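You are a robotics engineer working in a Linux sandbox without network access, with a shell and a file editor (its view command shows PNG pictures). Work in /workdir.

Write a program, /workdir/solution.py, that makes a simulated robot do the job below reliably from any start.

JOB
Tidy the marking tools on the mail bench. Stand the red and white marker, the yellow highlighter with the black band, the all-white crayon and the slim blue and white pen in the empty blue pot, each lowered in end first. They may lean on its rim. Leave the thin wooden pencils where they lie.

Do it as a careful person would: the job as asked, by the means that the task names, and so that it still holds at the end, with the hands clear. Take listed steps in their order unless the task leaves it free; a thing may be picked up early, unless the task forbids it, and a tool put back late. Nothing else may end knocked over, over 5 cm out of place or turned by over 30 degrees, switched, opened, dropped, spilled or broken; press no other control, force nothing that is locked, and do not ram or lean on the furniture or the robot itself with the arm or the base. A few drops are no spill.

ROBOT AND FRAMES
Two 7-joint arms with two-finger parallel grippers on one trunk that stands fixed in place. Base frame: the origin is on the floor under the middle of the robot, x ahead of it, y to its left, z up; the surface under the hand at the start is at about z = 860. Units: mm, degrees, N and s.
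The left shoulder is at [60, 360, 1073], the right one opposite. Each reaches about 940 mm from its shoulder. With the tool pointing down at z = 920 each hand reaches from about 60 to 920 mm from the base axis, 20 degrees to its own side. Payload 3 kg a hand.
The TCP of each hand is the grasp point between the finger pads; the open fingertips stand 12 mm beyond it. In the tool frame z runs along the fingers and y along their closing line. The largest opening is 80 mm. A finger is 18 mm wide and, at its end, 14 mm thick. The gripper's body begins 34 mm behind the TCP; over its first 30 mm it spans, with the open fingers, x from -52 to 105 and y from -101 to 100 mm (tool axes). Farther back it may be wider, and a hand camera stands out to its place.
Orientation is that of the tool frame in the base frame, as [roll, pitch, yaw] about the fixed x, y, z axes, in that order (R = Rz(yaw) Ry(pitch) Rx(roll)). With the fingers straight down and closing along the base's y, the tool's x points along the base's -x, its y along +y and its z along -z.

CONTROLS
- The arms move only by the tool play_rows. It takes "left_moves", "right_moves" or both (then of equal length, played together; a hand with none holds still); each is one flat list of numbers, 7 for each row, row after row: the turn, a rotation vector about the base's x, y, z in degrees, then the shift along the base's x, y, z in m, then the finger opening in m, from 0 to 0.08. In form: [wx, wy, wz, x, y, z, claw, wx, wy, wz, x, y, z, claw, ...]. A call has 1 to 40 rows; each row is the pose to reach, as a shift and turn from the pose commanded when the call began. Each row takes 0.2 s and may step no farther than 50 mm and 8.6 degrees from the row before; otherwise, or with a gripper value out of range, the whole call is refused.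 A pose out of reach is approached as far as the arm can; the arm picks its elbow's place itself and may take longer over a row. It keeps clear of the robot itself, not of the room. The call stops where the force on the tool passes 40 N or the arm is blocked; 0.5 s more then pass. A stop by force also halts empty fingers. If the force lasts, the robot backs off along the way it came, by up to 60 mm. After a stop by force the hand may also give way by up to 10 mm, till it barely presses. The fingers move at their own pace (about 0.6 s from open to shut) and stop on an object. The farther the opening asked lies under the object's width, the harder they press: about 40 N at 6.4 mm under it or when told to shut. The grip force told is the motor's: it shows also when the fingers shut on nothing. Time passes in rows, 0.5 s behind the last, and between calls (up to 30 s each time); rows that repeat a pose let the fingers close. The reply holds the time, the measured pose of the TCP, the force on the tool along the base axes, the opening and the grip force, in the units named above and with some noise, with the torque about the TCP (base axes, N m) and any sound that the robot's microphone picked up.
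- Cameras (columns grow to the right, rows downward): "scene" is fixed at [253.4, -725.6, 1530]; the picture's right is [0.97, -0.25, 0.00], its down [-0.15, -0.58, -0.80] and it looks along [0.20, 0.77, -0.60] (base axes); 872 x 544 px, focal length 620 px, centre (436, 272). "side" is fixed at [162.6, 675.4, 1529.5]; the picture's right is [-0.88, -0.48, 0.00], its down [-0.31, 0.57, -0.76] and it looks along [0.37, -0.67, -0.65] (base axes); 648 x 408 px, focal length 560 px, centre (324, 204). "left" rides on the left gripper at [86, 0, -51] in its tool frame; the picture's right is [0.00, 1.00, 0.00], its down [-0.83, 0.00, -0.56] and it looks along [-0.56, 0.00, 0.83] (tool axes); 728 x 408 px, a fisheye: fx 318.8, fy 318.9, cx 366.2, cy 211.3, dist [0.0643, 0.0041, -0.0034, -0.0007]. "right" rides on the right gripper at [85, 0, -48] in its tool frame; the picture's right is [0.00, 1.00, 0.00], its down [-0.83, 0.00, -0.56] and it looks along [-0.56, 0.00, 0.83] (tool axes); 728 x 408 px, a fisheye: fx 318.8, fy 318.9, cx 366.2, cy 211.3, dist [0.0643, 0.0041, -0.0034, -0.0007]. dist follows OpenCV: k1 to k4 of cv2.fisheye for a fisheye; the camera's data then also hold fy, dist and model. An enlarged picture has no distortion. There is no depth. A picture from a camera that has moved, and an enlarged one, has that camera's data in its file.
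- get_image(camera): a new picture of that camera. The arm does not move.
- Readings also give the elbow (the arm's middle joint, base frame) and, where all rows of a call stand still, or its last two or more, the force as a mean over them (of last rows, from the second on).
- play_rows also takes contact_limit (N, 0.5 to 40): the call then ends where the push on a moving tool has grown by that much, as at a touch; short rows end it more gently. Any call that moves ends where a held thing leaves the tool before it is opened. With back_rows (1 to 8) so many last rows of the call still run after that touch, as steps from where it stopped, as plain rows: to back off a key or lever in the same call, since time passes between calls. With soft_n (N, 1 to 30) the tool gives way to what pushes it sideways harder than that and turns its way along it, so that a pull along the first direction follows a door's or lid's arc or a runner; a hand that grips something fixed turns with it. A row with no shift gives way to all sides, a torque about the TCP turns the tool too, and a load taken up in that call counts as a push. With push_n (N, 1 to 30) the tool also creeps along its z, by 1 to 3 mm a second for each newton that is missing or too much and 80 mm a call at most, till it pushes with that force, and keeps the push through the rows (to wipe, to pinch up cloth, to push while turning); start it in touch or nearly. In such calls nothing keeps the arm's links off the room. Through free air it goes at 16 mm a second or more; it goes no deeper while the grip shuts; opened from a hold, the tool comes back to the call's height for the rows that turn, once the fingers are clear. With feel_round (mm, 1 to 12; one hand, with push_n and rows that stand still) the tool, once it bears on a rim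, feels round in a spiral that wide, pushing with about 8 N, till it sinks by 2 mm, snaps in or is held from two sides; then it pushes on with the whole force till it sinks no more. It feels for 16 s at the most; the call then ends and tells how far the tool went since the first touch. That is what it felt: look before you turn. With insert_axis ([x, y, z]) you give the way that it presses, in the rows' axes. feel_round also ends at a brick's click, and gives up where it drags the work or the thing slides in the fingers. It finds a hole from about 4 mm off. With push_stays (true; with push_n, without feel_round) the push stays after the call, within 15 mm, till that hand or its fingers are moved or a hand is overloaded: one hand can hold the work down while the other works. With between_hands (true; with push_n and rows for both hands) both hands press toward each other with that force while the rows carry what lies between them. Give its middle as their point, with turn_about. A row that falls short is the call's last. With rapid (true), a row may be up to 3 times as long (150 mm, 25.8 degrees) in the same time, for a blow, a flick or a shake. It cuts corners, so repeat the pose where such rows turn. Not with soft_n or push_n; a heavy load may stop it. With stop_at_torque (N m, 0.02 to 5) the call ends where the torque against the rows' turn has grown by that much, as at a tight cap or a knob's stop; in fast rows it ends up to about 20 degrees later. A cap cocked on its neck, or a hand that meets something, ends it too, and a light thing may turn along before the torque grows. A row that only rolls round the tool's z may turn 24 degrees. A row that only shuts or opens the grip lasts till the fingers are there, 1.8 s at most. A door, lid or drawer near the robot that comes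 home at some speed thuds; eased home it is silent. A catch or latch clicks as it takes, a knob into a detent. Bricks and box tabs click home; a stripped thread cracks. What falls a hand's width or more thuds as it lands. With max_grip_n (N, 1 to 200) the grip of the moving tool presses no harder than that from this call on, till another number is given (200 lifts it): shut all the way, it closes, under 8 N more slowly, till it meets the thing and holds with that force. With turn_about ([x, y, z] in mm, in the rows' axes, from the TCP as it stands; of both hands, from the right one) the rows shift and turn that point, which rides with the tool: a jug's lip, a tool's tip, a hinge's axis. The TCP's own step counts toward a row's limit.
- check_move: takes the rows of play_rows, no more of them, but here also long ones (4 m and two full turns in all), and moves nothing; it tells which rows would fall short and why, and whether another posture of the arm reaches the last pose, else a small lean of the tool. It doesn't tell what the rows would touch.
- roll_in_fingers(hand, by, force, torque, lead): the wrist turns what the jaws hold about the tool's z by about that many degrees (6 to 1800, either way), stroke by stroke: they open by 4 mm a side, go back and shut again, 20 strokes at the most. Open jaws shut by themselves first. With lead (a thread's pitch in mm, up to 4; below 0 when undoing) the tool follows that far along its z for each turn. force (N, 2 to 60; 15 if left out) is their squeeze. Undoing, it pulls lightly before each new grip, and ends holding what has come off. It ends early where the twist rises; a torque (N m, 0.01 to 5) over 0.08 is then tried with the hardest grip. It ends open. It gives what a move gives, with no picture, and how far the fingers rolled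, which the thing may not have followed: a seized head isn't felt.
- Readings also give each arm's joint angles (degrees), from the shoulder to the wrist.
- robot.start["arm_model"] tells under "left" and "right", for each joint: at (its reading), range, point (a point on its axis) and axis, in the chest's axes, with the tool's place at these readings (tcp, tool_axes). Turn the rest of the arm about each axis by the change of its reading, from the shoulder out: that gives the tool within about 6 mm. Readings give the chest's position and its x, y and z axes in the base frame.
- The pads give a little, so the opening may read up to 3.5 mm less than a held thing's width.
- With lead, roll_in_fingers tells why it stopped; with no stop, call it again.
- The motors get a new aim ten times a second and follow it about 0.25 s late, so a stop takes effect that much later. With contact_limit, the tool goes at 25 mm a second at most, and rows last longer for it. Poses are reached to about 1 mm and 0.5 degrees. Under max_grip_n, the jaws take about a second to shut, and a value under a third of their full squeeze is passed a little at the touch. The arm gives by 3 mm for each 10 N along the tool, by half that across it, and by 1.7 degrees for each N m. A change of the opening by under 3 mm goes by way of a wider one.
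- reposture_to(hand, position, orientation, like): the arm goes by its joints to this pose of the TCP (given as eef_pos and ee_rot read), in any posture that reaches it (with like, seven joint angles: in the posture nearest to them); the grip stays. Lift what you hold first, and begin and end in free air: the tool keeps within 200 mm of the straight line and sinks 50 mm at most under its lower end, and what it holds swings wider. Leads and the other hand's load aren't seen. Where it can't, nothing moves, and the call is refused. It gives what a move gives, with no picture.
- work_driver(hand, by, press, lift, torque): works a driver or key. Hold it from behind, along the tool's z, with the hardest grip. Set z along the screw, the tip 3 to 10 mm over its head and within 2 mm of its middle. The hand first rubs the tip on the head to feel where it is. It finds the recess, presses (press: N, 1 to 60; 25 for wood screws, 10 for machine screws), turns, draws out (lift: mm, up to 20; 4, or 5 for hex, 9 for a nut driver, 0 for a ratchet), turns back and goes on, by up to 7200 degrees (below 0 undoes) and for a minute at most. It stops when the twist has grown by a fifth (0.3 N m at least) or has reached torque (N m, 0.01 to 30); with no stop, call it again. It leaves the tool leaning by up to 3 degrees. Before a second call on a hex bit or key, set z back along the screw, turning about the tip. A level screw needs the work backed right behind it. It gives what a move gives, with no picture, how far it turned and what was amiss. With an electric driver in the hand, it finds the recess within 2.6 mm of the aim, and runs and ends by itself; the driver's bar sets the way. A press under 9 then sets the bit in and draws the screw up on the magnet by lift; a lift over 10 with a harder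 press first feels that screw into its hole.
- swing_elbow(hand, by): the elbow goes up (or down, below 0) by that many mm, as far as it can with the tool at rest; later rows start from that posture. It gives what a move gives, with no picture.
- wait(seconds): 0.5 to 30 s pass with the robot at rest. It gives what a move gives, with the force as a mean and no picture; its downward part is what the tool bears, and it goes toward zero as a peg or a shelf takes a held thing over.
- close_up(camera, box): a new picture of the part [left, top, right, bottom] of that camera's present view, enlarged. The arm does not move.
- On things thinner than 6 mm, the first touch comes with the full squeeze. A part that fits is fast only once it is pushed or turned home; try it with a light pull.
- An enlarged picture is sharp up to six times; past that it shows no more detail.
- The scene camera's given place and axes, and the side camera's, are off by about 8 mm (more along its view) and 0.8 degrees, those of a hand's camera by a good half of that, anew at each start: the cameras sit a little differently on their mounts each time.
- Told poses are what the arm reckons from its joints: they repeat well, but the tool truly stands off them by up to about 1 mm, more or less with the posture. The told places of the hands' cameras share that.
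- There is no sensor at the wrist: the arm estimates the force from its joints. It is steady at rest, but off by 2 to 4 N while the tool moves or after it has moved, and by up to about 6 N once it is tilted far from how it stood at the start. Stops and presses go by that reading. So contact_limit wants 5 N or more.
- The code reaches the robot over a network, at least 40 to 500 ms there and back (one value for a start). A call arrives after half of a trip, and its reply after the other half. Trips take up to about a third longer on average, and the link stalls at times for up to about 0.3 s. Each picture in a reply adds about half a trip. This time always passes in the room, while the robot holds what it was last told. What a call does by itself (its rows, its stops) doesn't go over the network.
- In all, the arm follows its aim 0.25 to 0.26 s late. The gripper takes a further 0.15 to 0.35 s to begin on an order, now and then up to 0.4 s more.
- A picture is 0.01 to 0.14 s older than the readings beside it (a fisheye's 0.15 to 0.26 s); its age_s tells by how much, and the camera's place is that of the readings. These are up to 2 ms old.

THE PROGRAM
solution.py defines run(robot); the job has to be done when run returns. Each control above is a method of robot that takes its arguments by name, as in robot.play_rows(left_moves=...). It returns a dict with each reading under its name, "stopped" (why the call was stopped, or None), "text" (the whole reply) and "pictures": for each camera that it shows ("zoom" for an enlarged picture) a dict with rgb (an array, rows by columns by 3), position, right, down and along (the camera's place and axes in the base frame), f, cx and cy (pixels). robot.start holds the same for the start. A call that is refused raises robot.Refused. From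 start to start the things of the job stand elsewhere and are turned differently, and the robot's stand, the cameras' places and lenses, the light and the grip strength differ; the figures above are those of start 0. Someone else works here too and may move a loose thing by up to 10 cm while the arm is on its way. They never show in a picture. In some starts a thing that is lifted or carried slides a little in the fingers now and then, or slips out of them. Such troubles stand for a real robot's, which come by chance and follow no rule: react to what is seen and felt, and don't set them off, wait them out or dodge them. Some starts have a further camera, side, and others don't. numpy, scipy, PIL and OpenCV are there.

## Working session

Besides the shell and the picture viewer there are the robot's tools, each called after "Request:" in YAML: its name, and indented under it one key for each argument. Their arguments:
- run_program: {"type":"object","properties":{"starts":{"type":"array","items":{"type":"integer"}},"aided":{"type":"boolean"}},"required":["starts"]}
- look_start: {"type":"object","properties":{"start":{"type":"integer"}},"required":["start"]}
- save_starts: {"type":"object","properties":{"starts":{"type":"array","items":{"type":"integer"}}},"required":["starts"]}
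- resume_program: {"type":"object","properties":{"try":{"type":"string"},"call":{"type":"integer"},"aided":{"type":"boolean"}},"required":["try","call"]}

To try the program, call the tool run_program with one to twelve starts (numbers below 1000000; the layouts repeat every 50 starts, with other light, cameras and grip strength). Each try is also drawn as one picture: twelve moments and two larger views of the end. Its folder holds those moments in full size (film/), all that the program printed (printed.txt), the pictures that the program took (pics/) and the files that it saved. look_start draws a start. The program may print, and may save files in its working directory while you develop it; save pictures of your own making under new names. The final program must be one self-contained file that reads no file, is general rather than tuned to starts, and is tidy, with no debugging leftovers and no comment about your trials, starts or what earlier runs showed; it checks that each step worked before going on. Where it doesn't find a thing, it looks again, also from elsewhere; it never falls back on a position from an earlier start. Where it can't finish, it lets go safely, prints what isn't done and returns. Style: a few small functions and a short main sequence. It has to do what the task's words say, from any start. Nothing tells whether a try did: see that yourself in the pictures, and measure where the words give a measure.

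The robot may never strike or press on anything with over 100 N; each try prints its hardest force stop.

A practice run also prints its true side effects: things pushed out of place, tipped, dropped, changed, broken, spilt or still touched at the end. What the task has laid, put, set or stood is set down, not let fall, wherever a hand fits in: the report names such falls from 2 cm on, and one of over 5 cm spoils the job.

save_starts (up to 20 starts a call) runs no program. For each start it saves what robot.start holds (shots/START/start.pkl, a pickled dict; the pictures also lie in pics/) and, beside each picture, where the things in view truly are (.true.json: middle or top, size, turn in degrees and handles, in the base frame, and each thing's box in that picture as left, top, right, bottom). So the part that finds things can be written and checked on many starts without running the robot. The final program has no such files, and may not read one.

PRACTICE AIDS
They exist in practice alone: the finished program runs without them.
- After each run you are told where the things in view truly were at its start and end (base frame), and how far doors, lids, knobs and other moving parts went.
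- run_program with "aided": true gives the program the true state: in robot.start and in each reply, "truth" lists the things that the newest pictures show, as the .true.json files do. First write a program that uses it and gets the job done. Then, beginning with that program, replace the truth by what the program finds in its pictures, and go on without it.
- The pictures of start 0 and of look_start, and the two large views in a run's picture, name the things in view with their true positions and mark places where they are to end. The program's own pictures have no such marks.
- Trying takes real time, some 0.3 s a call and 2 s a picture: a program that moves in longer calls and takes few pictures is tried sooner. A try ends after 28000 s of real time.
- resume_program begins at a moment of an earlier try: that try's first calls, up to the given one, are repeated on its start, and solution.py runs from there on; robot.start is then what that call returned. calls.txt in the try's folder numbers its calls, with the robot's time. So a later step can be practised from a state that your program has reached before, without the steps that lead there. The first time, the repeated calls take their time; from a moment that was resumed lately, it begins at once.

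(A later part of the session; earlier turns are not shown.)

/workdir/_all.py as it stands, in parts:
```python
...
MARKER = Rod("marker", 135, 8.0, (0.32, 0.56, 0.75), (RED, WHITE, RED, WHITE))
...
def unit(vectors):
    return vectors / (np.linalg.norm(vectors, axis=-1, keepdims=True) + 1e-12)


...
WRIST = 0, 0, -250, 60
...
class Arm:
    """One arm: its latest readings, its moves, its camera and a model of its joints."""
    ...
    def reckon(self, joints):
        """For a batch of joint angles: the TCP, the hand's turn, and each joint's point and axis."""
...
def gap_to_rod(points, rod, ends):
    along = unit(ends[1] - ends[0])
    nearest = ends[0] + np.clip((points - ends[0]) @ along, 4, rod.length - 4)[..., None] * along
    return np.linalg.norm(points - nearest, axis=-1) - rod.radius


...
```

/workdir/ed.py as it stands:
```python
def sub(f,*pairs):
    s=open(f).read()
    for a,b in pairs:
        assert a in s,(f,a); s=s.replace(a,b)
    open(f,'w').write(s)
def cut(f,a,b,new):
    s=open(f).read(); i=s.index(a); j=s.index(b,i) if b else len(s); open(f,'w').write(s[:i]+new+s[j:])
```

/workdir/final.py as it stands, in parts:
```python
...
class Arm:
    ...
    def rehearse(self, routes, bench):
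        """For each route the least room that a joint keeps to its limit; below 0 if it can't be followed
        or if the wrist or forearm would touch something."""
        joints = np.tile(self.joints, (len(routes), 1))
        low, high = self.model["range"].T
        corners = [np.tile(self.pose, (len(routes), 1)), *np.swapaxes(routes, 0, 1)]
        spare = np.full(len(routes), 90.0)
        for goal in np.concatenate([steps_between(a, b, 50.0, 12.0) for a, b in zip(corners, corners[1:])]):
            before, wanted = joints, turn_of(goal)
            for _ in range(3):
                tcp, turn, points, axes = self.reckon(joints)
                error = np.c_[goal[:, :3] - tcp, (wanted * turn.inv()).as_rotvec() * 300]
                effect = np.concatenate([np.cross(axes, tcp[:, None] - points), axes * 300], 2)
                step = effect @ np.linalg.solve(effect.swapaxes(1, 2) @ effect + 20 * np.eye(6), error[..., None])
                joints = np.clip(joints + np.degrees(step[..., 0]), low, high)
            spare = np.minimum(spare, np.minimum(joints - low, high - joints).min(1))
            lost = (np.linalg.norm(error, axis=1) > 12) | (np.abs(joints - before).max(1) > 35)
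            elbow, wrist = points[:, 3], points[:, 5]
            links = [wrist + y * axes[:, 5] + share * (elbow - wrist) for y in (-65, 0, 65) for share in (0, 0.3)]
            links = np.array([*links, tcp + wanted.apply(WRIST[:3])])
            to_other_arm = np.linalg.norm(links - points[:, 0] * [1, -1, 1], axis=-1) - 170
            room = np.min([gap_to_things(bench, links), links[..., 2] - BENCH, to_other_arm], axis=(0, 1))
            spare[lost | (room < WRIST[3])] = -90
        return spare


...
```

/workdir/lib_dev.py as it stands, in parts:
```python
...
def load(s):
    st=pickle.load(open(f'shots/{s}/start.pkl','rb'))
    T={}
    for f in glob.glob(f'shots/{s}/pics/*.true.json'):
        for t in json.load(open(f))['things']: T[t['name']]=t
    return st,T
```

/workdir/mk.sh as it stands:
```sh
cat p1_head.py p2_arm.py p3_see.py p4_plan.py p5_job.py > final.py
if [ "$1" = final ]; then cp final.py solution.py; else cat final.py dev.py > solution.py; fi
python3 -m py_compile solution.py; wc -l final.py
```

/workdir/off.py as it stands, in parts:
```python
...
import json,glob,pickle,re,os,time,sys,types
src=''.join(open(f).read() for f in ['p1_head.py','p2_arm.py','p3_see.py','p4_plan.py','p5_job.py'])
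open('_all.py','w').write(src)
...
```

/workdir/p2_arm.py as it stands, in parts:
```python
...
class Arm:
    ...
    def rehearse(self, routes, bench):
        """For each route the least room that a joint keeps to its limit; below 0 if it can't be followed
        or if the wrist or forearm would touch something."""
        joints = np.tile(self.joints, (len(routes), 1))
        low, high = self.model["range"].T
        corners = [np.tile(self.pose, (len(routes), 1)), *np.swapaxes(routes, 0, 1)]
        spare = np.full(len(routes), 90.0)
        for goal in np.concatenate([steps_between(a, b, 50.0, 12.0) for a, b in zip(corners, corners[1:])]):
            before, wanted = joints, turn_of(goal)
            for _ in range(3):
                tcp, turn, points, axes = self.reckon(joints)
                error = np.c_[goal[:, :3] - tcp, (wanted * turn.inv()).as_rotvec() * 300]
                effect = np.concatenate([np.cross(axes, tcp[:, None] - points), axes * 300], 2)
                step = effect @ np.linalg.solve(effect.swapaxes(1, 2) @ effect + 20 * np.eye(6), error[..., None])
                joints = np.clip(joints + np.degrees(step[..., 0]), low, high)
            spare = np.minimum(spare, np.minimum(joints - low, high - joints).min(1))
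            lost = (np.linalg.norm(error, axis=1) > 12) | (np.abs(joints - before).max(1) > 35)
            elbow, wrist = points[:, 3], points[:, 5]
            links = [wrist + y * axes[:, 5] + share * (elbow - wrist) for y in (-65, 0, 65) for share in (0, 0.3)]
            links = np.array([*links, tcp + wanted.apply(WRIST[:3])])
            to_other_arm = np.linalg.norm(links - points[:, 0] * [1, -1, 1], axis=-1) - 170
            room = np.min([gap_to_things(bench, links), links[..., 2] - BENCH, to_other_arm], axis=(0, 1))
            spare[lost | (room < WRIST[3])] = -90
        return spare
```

```bash
cd /workdir && cat > t24.py <<'EOF'
import json,sys,numpy as np,glob
L=json.load(open('runs/012_start112/log.json'))
for l in L:
    if 52<l['n']<105: t=l['truth']; print(l['n'],l['tag'],t['marker']['centre'],t['marker'].get('tilt'),t['pencil pot']['centre'],t['pencil pot']['yaw'])
# drift of standing tools between look_into_pot and check_grip in all runs
for d in sorted(glob.glob('runs/009_*')+glob.glob('runs/01[12]_*')+glob.glob('runs/008_*')):
    L=json.load(open(d+'/log.json')); last=None
    for l in L:
        if l['tag'].startswith('look_into'): last=l
        if l['tag'].split()[0] in('check_grip','stand','aim') and last:
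            for k in ('marker','highlighter','lumber crayon','pen'):
                a,b=np.array(last['truth'][k]['centre']),np.array(l['truth'][k]['centre'])
                if 900<a[2]<940 and np.linalg.norm(a-b)>2.5: print(d,l['n'],k,np.linalg.norm(a-b).round(1))
EOF
python3 t24.py
```

```text
56 watch [313.0, 108.0, 932.0] 97 [327.0, 116.0, 905.0] -50.0
64 look_into_pot [315.0, 101.0, 932.0] 104 [327.0, 116.0, 905.0] -50.0
66 look_into_pot [315.0, 101.0, 932.0] 104 [327.0, 116.0, 905.0] -50.0
68 look_into_pot [315.0, 101.0, 932.0] 104 [327.0, 116.0, 905.0] -50.0
70 look_into_pot [315.0, 101.0, 932.0] 104 [327.0, 116.0, 905.0] -50.0
77 watch [315.0, 101.0, 932.0] 104 [327.0, 116.0, 905.0] -50.0
78 pick highlighter [315.0, 101.0, 932.0] 104 [327.0, 116.0, 905.0] -50.0
80 pick highlighter [315.0, 101.0, 932.0] 104 [327.0, 116.0, 905.0] -50.0
82 pick highlighter [338.0, 113.0, 927.0] 90 [327.0, 116.0, 905.0] -50.0
88 check_grip highlighter [338.0, 113.0, 927.0] 90 [327.0, 116.0, 905.0] -50.0
89 watch [338.0, 113.0, 927.0] 90 [327.0, 116.0, 905.0] -50.0
98 look_into_pot [351.0, 103.0, 932.0] 90 [329.0, 112.0, 905.0] -45.0
100 look_into_pot [351.0, 103.0, 932.0] 90 [329.0, 112.0, 905.0] -45.0
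102 look_into_pot [351.0, 103.0, 932.0] 90 [329.0, 112.0, 905.0] -45.0
104 look_into_pot [351.0, 103.0, 932.0] 90 [329.0, 112.0, 905.0] -45.0
runs/012_start112 88 marker 26.4
```

```bash
cd /workdir && ls runs/012_start112 runs/012_start112/film; sed -n '76,86p' runs/012_start112/calls.txt | cut -c1-220; sed -n '/PLAN highlighter/,/pick ok/p' runs/012_start112/trace.txt | cut -c1-150; cat t14.py | head -40; cat stub.py | head -40
```

```text
runs/012_start112:
cal.npy
calls.txt
film
film.png
log.json
pics
printed.txt
solution.py
trace.txt

runs/012_start112/film:
00_0s.png
01_18s.png
02_45s.png
03_90s.png
04_116s.png
05_140s.png
06_188s.png
07_228s.png
08_273s.png
09_326s.png
10_412s.png
11_470s.png
76 193.5 s play_rows
77 193.6 s close_up
78 194.1 s get_image
79 200.8 s play_rows
80 200.9 s get_image
81 205.2 s play_rows
82 205.3 s get_image
83 207.4 s play_rows
84 209.6 s play_rows
85 210.2 s check_move
86 215.2 s play_rows
[74 175s] PLAN highlighter ('left', 45, 20, array([ 355., -159.,  876.,  180.,  -45.,  -38.]), array([347., 112., 980., 186.,  47.,  65.]))
[77 194s]   pot1 0.32 at [325.4 116.1] err [-1.6  0.1]
[78 194s]   lying near highlighter 0.53 at [ 395.1 -187.6  867.5] err [1.1 1.4 0.5]
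[80 201s]   lying near highlighter 0.5 at [ 394.3 -188.2  867.5] err [0.3 0.8 0.5]
[82 205s]   lying near highlighter 0.45 at [ 394.9 -189.3  867.5] err [ 0.9 -0.3  0.5]
[84 210s]   pick ok w 11.6
from t9 import *
import _all
Arm.can_follow=lambda s,g:True
st,T=load(1); r=R(); r.start=st
rng=np.random.default_rng(int(sys.argv[1])); N=0; ST=[]; bad=[]
def parked(b):
    for a in b.arms:
        a.joints=np.array([-10,-30,-10,125,0,85,-100.]); tcp,turn,*_=a.reckon(a.joints[None]); a.pose=np.r_[tcp[0],unwrapped(turn.as_euler('xyz',degrees=True)[0],180-90*a.side)]
        q=follow(a,[[400,a.side*max(480,a.side*b.pot[1]+340),1240,180,25,180-90*a.side]])
    return q
for it in range(int(sys.argv[2])):
    b=Bench(r); e=256+rng.choice([0,0,50,50,100,150,200]); dy=rng.choice([-50,0,50,100,150])
    mid=np.array([e+294,-330+dy,860.]); half=PARCEL*[.5,.5,1]+5
    b.front=e; b.obstacles=np.array([(mid-half,mid+half),*[([e+d,-2000,0],[2000,2000,860+h]) for d,h in BACK_ROWS]])
    b.pot=np.array([e+rng.uniform(27,235),dy+rng.uniform(-170,170),860]); q=parked(b)
    if it==0: print(q)
    for t,(y0,y1) in zip(TOOLS,[(-370,40),(-480,-80),(-160,320),(0,400)]):
        while 1:
            c=np.array([e+rng.uniform(0,255),dy+rng.uniform(y0,y1),860+t.radius]); ends=c+np.outer([1,-1],heading(rng.uniform(0,360)))*t.length/2
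            if gap_to_things(b,np.linspace(*ends,15),t).min()>t.radius+10: break
        b.lying[t]=ends
    for a in b.arms:
        sv=(b.pot-a.model['point'][0])*[1,1,0]; ahead=bearing(sv); mm=b.pot-unit(sv)*max(np.linalg.norm(sv)-640,0)
        sp=a.rehearse(np.array([[np.r_[mm+50*heading(y)+260*UP,180,0,y] for y in ahead+180+a.side*np.linspace(-165,70,4)]+[a.pose]]),b)
        if sp<1: print('potlook',a.name,b.pot,sp)
    for t in TOOLS:
        N+=1; p=plan_pick(b,t)
        if p is None:
            print('NONE',t.name,'e',e,'c',b.lying[t].mean(0)[:2].round(),'yaw %.0f'%bearing(b.lying[t][0]-b.lying[t][1]),'pot',b.pot[:2].round(),'parcel',mid[:2],flush=True); bad.append((t.name,b.pot,b.obstacles,{k.name:v for k,v in b.lying.items()},{k.name:v for k,v in b.standing.items()})); b.lying.pop(t); continue
        a,route,tilt,inset=p; ST.append((TOOLS.index(t),tilt,inset,hand_gap(b,route[-1][None],2*t.radius+4,t)[0],gap_to_things(b,np.linspace(*in_room(route[-1],in_hand(route[1],b.lying[t])),20),t).min()-t.radius)); b.standing[t]=in_room(route[-1],in_hand(route[1],b.lying.pop(t)))
ST=np.array(ST)
for i in range(4): print(TOOLS[i].name,np.percentile(ST[ST[:,0]==i,1:],[0,10,50],axis=0).T.round(1).tolist())
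print(N,len(bad)); pickle.dump(bad,open(f'/tmp/bad{sys.argv[1]}.pkl','wb'))

import json,time
LOG=[]; TRUTH={}
TN={MARKER:'marker',HIGHLIGHTER:'highlighter',CRAYON:'lumber crayon',PEN:'pen'}
class View:
    def __init__(self, arm, picture):
        self.arm, self.picture = arm, picture
    def pixels(self, points):
        p=self.picture
        local=(points-p['position'])@np.c_[p['right'],p['down'],p['along']]
        off=np.linalg.norm(local[...,:2],axis=-1,keepdims=True)+1e-9
        angle=np.arctan2(off,local[...,2:])
        return local[...,:2]/off*angle*np.polyval([*p['dist'][::-1],1],angle**2)*p['f']+[p['cx'],p['cy']]
class Spy:
    def __init__(s,r): s.r=r; s.start=r.start; s.Refused=r.Refused; s.last={}; s.n=0
    def __getattr__(s,n):
        def f(**k):
            r=getattr(s.r,n)(**k); s.n+=1
            TRUTH.update({t['name']:t for t in r.get('truth',[])})
            if n=='play_rows': s.last=r
            if n=='check_move' and 'short' in r['text']: print('      check:',r['text'][:200])
            return r
        return f
def snap(arm,tag,at=None):
    v=arm.look(at)
    LOG.append(dict(tag=tag,arm=arm.name,poses={a.name:a.pose.tolist() for a in ARMS},widths={a.name:a.width for a in ARMS},truth=dict(TRUTH)))
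    json.dump(LOG,open('log.json','w'))
def tends(tool): t=TRUTH[TN[tool]]; return np.array(t['centre'])+np.outer([1,-1],heading(t['yaw']))*tool.length/2
def tpot(): return np.r_[TRUTH['pencil pot']['centre'][:2],BENCH]
class Bench:
    def seat(s,t): return heading({MARKER:205.,HIGHLIGHTER:285.,CRAYON:65.,PEN:135.}[t])
def park(b,a): return np.array([400,a.side*max(480,a.side*b.pot[1]+340),1170,180,33,180-90*a.side],float)
def around(c,r,h): return c+np.array(list(product((-r,r),(-r,r),h)))
def run(robot):
    global ARMS
    robot=Spy(robot); b=Bench(); ARMS=b.arms=[Arm(robot,'left'),Arm(robot,'right')]
    for a in b.arms:
        for x,y,z,pitch,turn in[(470,170,1200,-22,0),(520,340,1200,-15,15),(420,430,1170,-5,70)]:
            a.move([x,y*a.side,z,180,pitch,180-turn*a.side]); snap(a,'survey')
    pc=TRUTH['sample parcel']['centre']; b.back=pc[0]-550+256+FREE_DEPTH; b.pot=tpot()
```

```bash
cd /workdir && cat > solution.py <<'EOF'
import pickle
def run(robot):
    s=robot.start
    print({k:v for k,v in s.items() if k.startswith('left') })
    pickle.dump({k:v for k,v in s.items() if k!='pictures'},open('st.pkl','wb'))
    robot.get_image(camera='right')
    robot.get_image(camera='scene')
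EOF
```

```text
(no output)
```

Request:
resume_program:
  try: "012_start112"
  call: 81
  aided: true

```text
start 112: the program ran to its end; ended at 206 s after 2 calls; force stops 0; side effects: none; picture: runs/013_start112/film.png
truly, at the start (base frame, mm): marker middle [269.0, -63.0, 868.0], turned -88.0 degrees; pencil pot middle [327.0, 116.0, 905.0], turned -50.0 degrees; highlighter middle [394.0, -189.0, 867.0], turned -38.0 degrees; lumber crayon middle [502.0, -14.0, 867.0], turned -43.0 degrees; pen middle [333.0, 369.0, 864.0], turned -42.0 degrees; hole punch lever middle [828.0, 280.0, 1051.0], turned to -0.0 degrees (shut 0.0, open 36.0); sign in a laminating pouch middle [570.0, 375.0, 861.0], turned -179.0 degrees; laminator power switch middle [774.0, 530.0, 952.0], turned to -12.0 degrees (shut -12.0, open 12.0); sign in a laminating pouch middle [570.0, 235.0, 860.0], turned 178.0 degrees; sample parcel middle [550.0, -280.0, 895.0], turned -88.0 degrees; heavy stapler lever middle [808.0, 73.0, 1043.0], turned to -0.0 degrees (shut 0.0, open 24.0); postal scale tare key middle [629.0, -335.0, 888.0], slid to -0.0 (shut 0.0, open 3.0); laminator middle [800.0, 635.0, 905.0], turned -90.0 degrees; punch pins middle [890.0, 280.0, 923.0], slid to 0.0 (shut -1.0, open 14.0); postal scale middle [722.0, -280.0, 882.0], turned -90.0 degrees; hole punch middle [808.0, 280.0, 901.0], turned -90.0 degrees
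truly, at the end (base frame, mm): marker middle [338.0, 113.0, 927.0], turned 157.0 degrees; pencil pot middle [327.0, 116.0, 905.0], turned -50.0 degrees; highlighter middle [394.0, -189.0, 867.0], turned -38.0 degrees; lumber crayon middle [502.0, -14.0, 867.0], turned -43.0 degrees; pen middle [333.0, 369.0, 864.0], turned -42.0 degrees; sample parcel middle [550.0, -280.0, 895.0], turned -88.0 degrees; combs drawer middle [439.0, 90.0, 710.0], slid to 0.0 (shut 0.0, open 368.0); postal scale tare key middle [629.0, -335.0, 888.0], slid to -0.0 (shut 0.0, open 3.0); postal scale middle [722.0, -280.0, 882.0], turned -90.0 degrees; sealed letter middle [557.0, -573.0, 870.0], turned -88.0 degrees; sealed letter middle [557.0, -569.0, 866.0], turned -90.0 degrees; sealed letter middle [557.0, -565.0, 862.0], turned -92.0 degrees; contract middle [375.0, -710.0, 862.0], turned 177.0 degrees; sign in a laminating pouch middle [570.0, 235.0, 860.0], turned 178.0 degrees
truly, parts that move: hole punch lever turns from 0 (shut) to 36 (open) degrees: -0 at the start, -0 to -0 on the way, -0 at the end; laminator power switch turns from -12 (shut) to 12 (open) degrees: -12 at the start, -12 to -12 on the way, -12 at the end; heavy stapler lever turns from 0 (shut) to 24 (open) degrees: -0 at the start, -0 to -0 on the way, -0 at the end; postal scale tare key slides from 0 (shut) to 3 (open) mm: -0 at the start, -0 to -0 on the way, -0 at the end; punch pins slides from -1 (shut) to 14 (open) mm: 0 at the start, 0 to 0 on the way, 0 at the end; postage meter power switch turns from -12 (shut) to 12 (open) degrees: 12 at the start, 12 to 12 on the way, 12 at the end; staple driver slides from -1 (shut) to 13 (open) mm: 0 at the start, 0 to 0 on the way, 0 at the end; postage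 meter clear key slides from 0 (shut) to 3 (open) mm: -0 at the start, -0 to -0 on the way, -0 at the end
{'left_eef_pos': [355.2, -157.9, 876.0], 'left_ee_rot': [-179.7, -45.0, -37.7], 'left_wrist_force': [0.2, -1.3, 2.1], 'left_mean force': [0.29, -1.37, 1.91], 'left_torque': [0.12, 0.2, 0.21], 'left_width': 32.9, 'left_gripper_force': 0.1, 'left_joint angles': [11.7, 30.6, 48.8, 127.4, -119.9, 33.8, -59.5], 'left_elbow': [251.1, 256.9, 1317.0], "left joints allow a turn about the tool's z of": [160.0, -210.0]}
```

```bash
cd /workdir && sh mk.sh && ls runs/013_start112/pics runs/013_start112/film && cat > t25.py <<'EOF'
from off import *
st=pickle.load(open('runs/013_start112/st.pkl','rb')); s0=pickle.load(open('shots/12/start.pkl','rb'))
class R: start=s0
a=Arm(R,'left'); q=np.array(st['left_joint angles'])[None]
tcp,turn,P,A=a.reckon(q); print(tcp); print(P[0]); print(A[0])
foot=np.array([327.2-16.4,116.1-.2,866]); top=foot+135*unit(np.array([327.2-10.8,116.1-19.6,950])-foot); print('top',top)
e,w=P[0,3],P[0,5]
L=np.array([w+y*A[0,5]+s*(e-w) for y in(-65,0,65) for s in(0,.3)]+[tcp[0]+turn.apply(WRIST[:3])[0]])
print(L, gap_to_rod(L,MARKER,np.array([top,foot])))
print('top rel wrist',(top-w)@np.c_[A[0,4],A[0,5],np.cross(A[0,4],A[0,5])], 'in hand',turn.inv().apply(top-tcp))
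fs=sorted(glob.glob('runs/013_start112/pics/*.png'))[-2:]+sorted(glob.glob('runs/013_start112/film/*.png'))[-1:]
ims=[cv2.resize(cv2.imread(f),(728,440)) for f in fs]; cv2.imwrite('/tmp/m.png',np.vstack([np.hstack(ims[:2]),np.hstack([ims[2],ims[2]*0])]))
EOF
python3 t25.py
```

```text
831 final.py
runs/013_start112/film:
00_0s.png
01_13s.png
02_24s.png
03_40s.png
04_78s.png
05_90s.png
06_116s.png
07_129s.png
08_147s.png
09_168s.png
10_201s.png
11_206s.png

runs/013_start112/pics:
104_right.json
104_right.png
105_scene.json
105_scene.png
[[ 355.29 -157.79  875.51]]
[[  60.    359.9  1072.8 ]
 [  60.    359.9  1072.8 ]
 [ 217.48  327.25 1344.84]
 [ 250.75  257.03 1317.13]
 [ 310.12  -28.22 1053.77]
 [ 310.12  -28.22 1053.77]
 [ 299.07 -114.92  946.23]]
[[ 0.    0.   -1.  ]
 [ 0.2   0.98  0.  ]
 [-0.5   0.1  -0.86]
 [ 0.77  0.51 -0.38]
 [-0.02  0.61  0.79]
 [ 0.17 -0.78  0.61]
 [-0.56  0.43  0.71]]
top [319.55  85.58 997.26]
[[ 298.9    22.18 1014.29]
 [ 281.09  107.76 1093.3 ]
 [ 310.12  -28.22 1053.77]
 [ 292.31   57.35 1132.78]
 [ 321.34  -78.63 1093.24]
 [ 303.53    6.95 1172.25]
 [ 214.75  -50.61 1052.32]] [ 62.62 101.08 121.96 136.95 184.98 188.4  174.2 ]
top rel wrist [  25.13 -120.94   31.21] in hand [[ -39.3  -171.64 -210.54]]
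```

View /tmp/m.png

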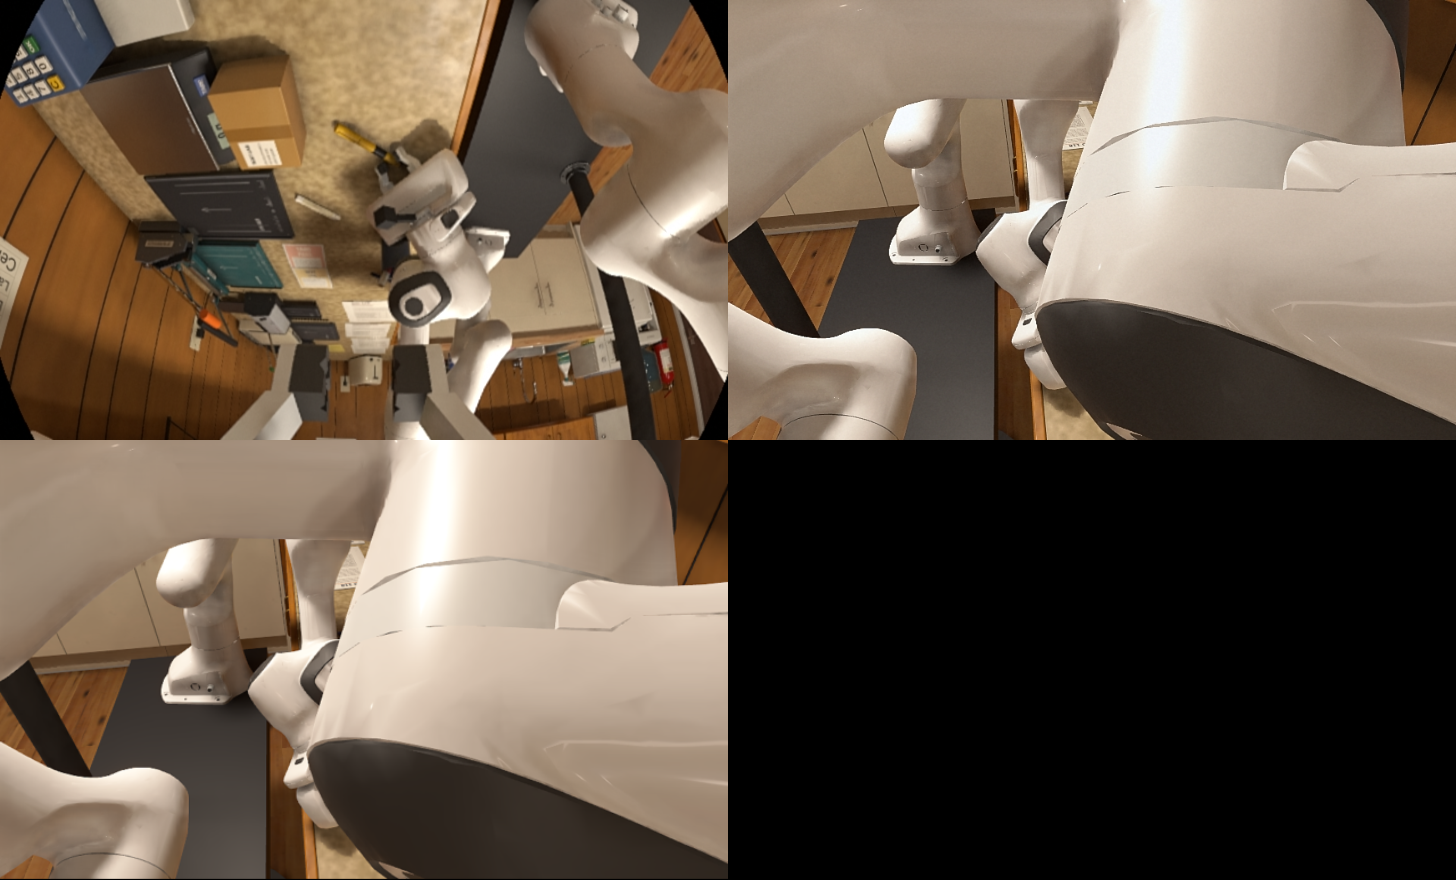

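```bash
cd /workdir && export OMP_NUM_THREADS=1 OPENBLAS_NUM_THREADS=1; cat > e11.py <<'EOF'
from ed import *
sub('p2_arm.py',
('''        """For each route the least room that a joint keeps to its limit; below 0 if it can't be followed
        or if the wrist or forearm would touch something."""''',
'''        """For each route what the arm has to spare, in degrees to a joint's limit or in steps of 3 mm from
        its wrist and forearm to the nearest thing; below 0 if the route can't be followed."""'''),
("            spare = np.minimum(spare, np.minimum(joints - low, high - joints).min(1))\n",""),
("for y in (-65, 0, 65)","for y in (-95, -25, 45)"),
("            spare[lost | (room < WRIST[3])] = -90\n","""            spare = np.min([spare, *(joints - low).T, *(high - joints).T, (room - WRIST[3]) / 3], axis=0)
            spare[lost] = -90
"""))
EOF
python3 e11.py && sh mk.sh && python3 - <<'EOF'
from off import *
s0=pickle.load(open('shots/12/start.pkl','rb'))
class R: start=s0
for n in('left','right'): print(Arm(R,n).reckon(np.array([[11.7, 30.6, 48.8, 127.4, -119.9, 33.8, -59.5]]))[3][0,4:].ravel())
EOF
(timeout 550 python3 t14.py 1 25 > o0.txt 2>&1 & sleep 5; timeout 540 python3 t14.py 2 25 > o1.txt 2>&1; wait); cat o0.txt o1.txt
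```

```text
831 final.py
[-0.02  0.61  0.79  0.17 -0.78  0.61 -0.56  0.43  0.71]
[ 0.02  0.61 -0.79 -0.17 -0.78 -0.61  0.56  0.43 -0.71]
```

```bash
cd /workdir && python3 - <<'EOF'
import cv2,numpy as np,glob
a=cv2.imread(sorted(glob.glob('runs/011_start57/film/*.png'))[0]); b=cv2.imread(sorted(glob.glob('runs/011_start57/film/*.png'))[2]); print(a.shape)
cv2.imwrite('/tmp/m.png',np.hstack([a[:,200:800],b[:,200:800]]))
EOF
export OMP_NUM_THREADS=1 OPENBLAS_NUM_THREADS=1; time timeout 300 python3 -u t14.py 1 3
```

```text
(400, 640, 3)
(array([  -6.,  -30.,  -19.,  123.,   14.,   96., -112.]), 0)
marker [[45.0, 45.0, 45.0], [20.0, 20.0, 20.0], [12.7, 13.2, 15.5], [6.5, 6.5, 6.5]]
highlighter [[29.0, 29.0, 29.0], [20.0, 20.0, 20.0], [6.0, 6.0, 6.1], [3.5, 4.1, 6.3]]
crayon [[45.0, 45.0, 45.0], [12.0, 12.0, 12.0], [3.1, 3.5, 5.4], [3.5, 3.5, 3.5]]
pen [[29.0, 32.2, 45.0], [20.0, 20.0, 20.0], [5.8, 5.8, 6.0], [0.6, 0.9, 2.1]]
12 0
real	1m13.055s
user	1m12.406s
sys	0m0.109s
```

View /tmp/m.png

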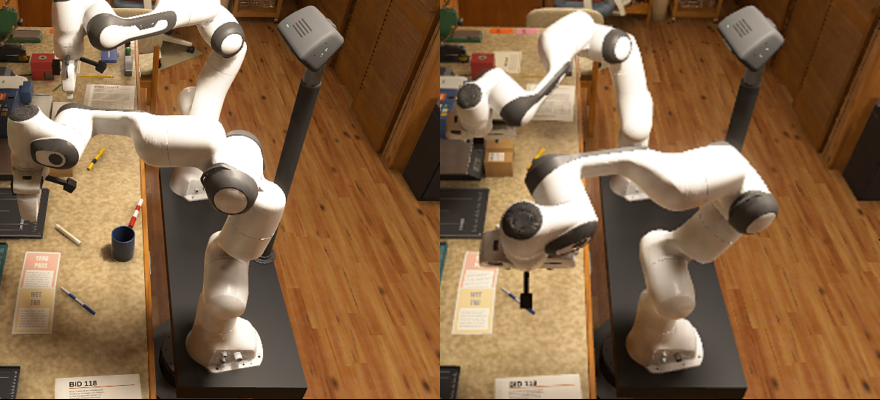

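```bash
cd /workdir && export OMP_NUM_THREADS=1 OPENBLAS_NUM_THREADS=1; python3 - <<'EOF'
from ed import *
sub('p2_arm.py',
("            elbow, wrist = points[:, 3], points[:, 5]\n","            elbow, wrist, across = points[:, 3], points[:, 5], self.side * axes[:, 5]\n"),
("wrist + y * axes[:, 5] + share","wrist + y * across + share"))
EOF
sh mk.sh; awk 'length>120' final.py
(timeout 560 python3 -u t14.py 1 18 > o0.txt 2>&1 & sleep 5; timeout 555 python3 -u t14.py 2 18 > o1.txt 2>&1; wait); cat o0.txt o1.txt
```

```text
831 final.py
(array([  -6.,  -30.,  -19.,  123.,   14.,   96., -112.]), 0)
marker [[29.0, 34.6, 45.0], [12.0, 17.6, 20.0], [12.7, 12.7, 15.5], [6.5, 6.5, 6.5]]
highlighter [[10.0, 29.0, 45.0], [12.0, 17.6, 20.0], [5.6, 6.0, 6.0], [3.5, 3.5, 6.3]]
crayon [[20.0, 29.0, 45.0], [12.0, 12.0, 12.0], [2.6, 3.1, 5.4], [3.5, 3.5, 3.5]]
pen [[10.0, 26.3, 45.0], [12.0, 12.0, 20.0], [-1.7, 5.5, 6.4], [-0.5, 1.2, 2.5]]
72 0
(array([  -6.,  -30.,  -19.,  123.,   14.,   96., -112.]), 0)
marker [[29.0, 37.0, 45.0], [20.0, 20.0, 20.0], [12.7, 12.7, 14.2], [6.5, 6.5, 6.5]]
highlighter [[29.0, 34.6, 45.0], [20.0, 20.0, 20.0], [4.4, 5.2, 6.0], [3.5, 3.5, 6.3]]
crayon [[29.0, 37.0, 45.0], [12.0, 12.0, 12.0], [2.1, 2.9, 5.4], [3.5, 3.5, 3.5]]
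pen [[20.0, 29.0, 45.0], [12.0, 12.0, 20.0], [0.7, 3.6, 6.1], [-0.5, 1.3, 2.6]]
72 0
```

```bash
cd /workdir && sh mk.sh final && cmp final.py solution.py && grep -n "open(\|truth\|print(" solution.py; python3 -m pyflakes solution.py 2>&1 | head
```

```text
831 final.py
831:    print("Not done: not seen standing in the pot:", ", ".join(missing))
python3.13: No module named pyflakes
```

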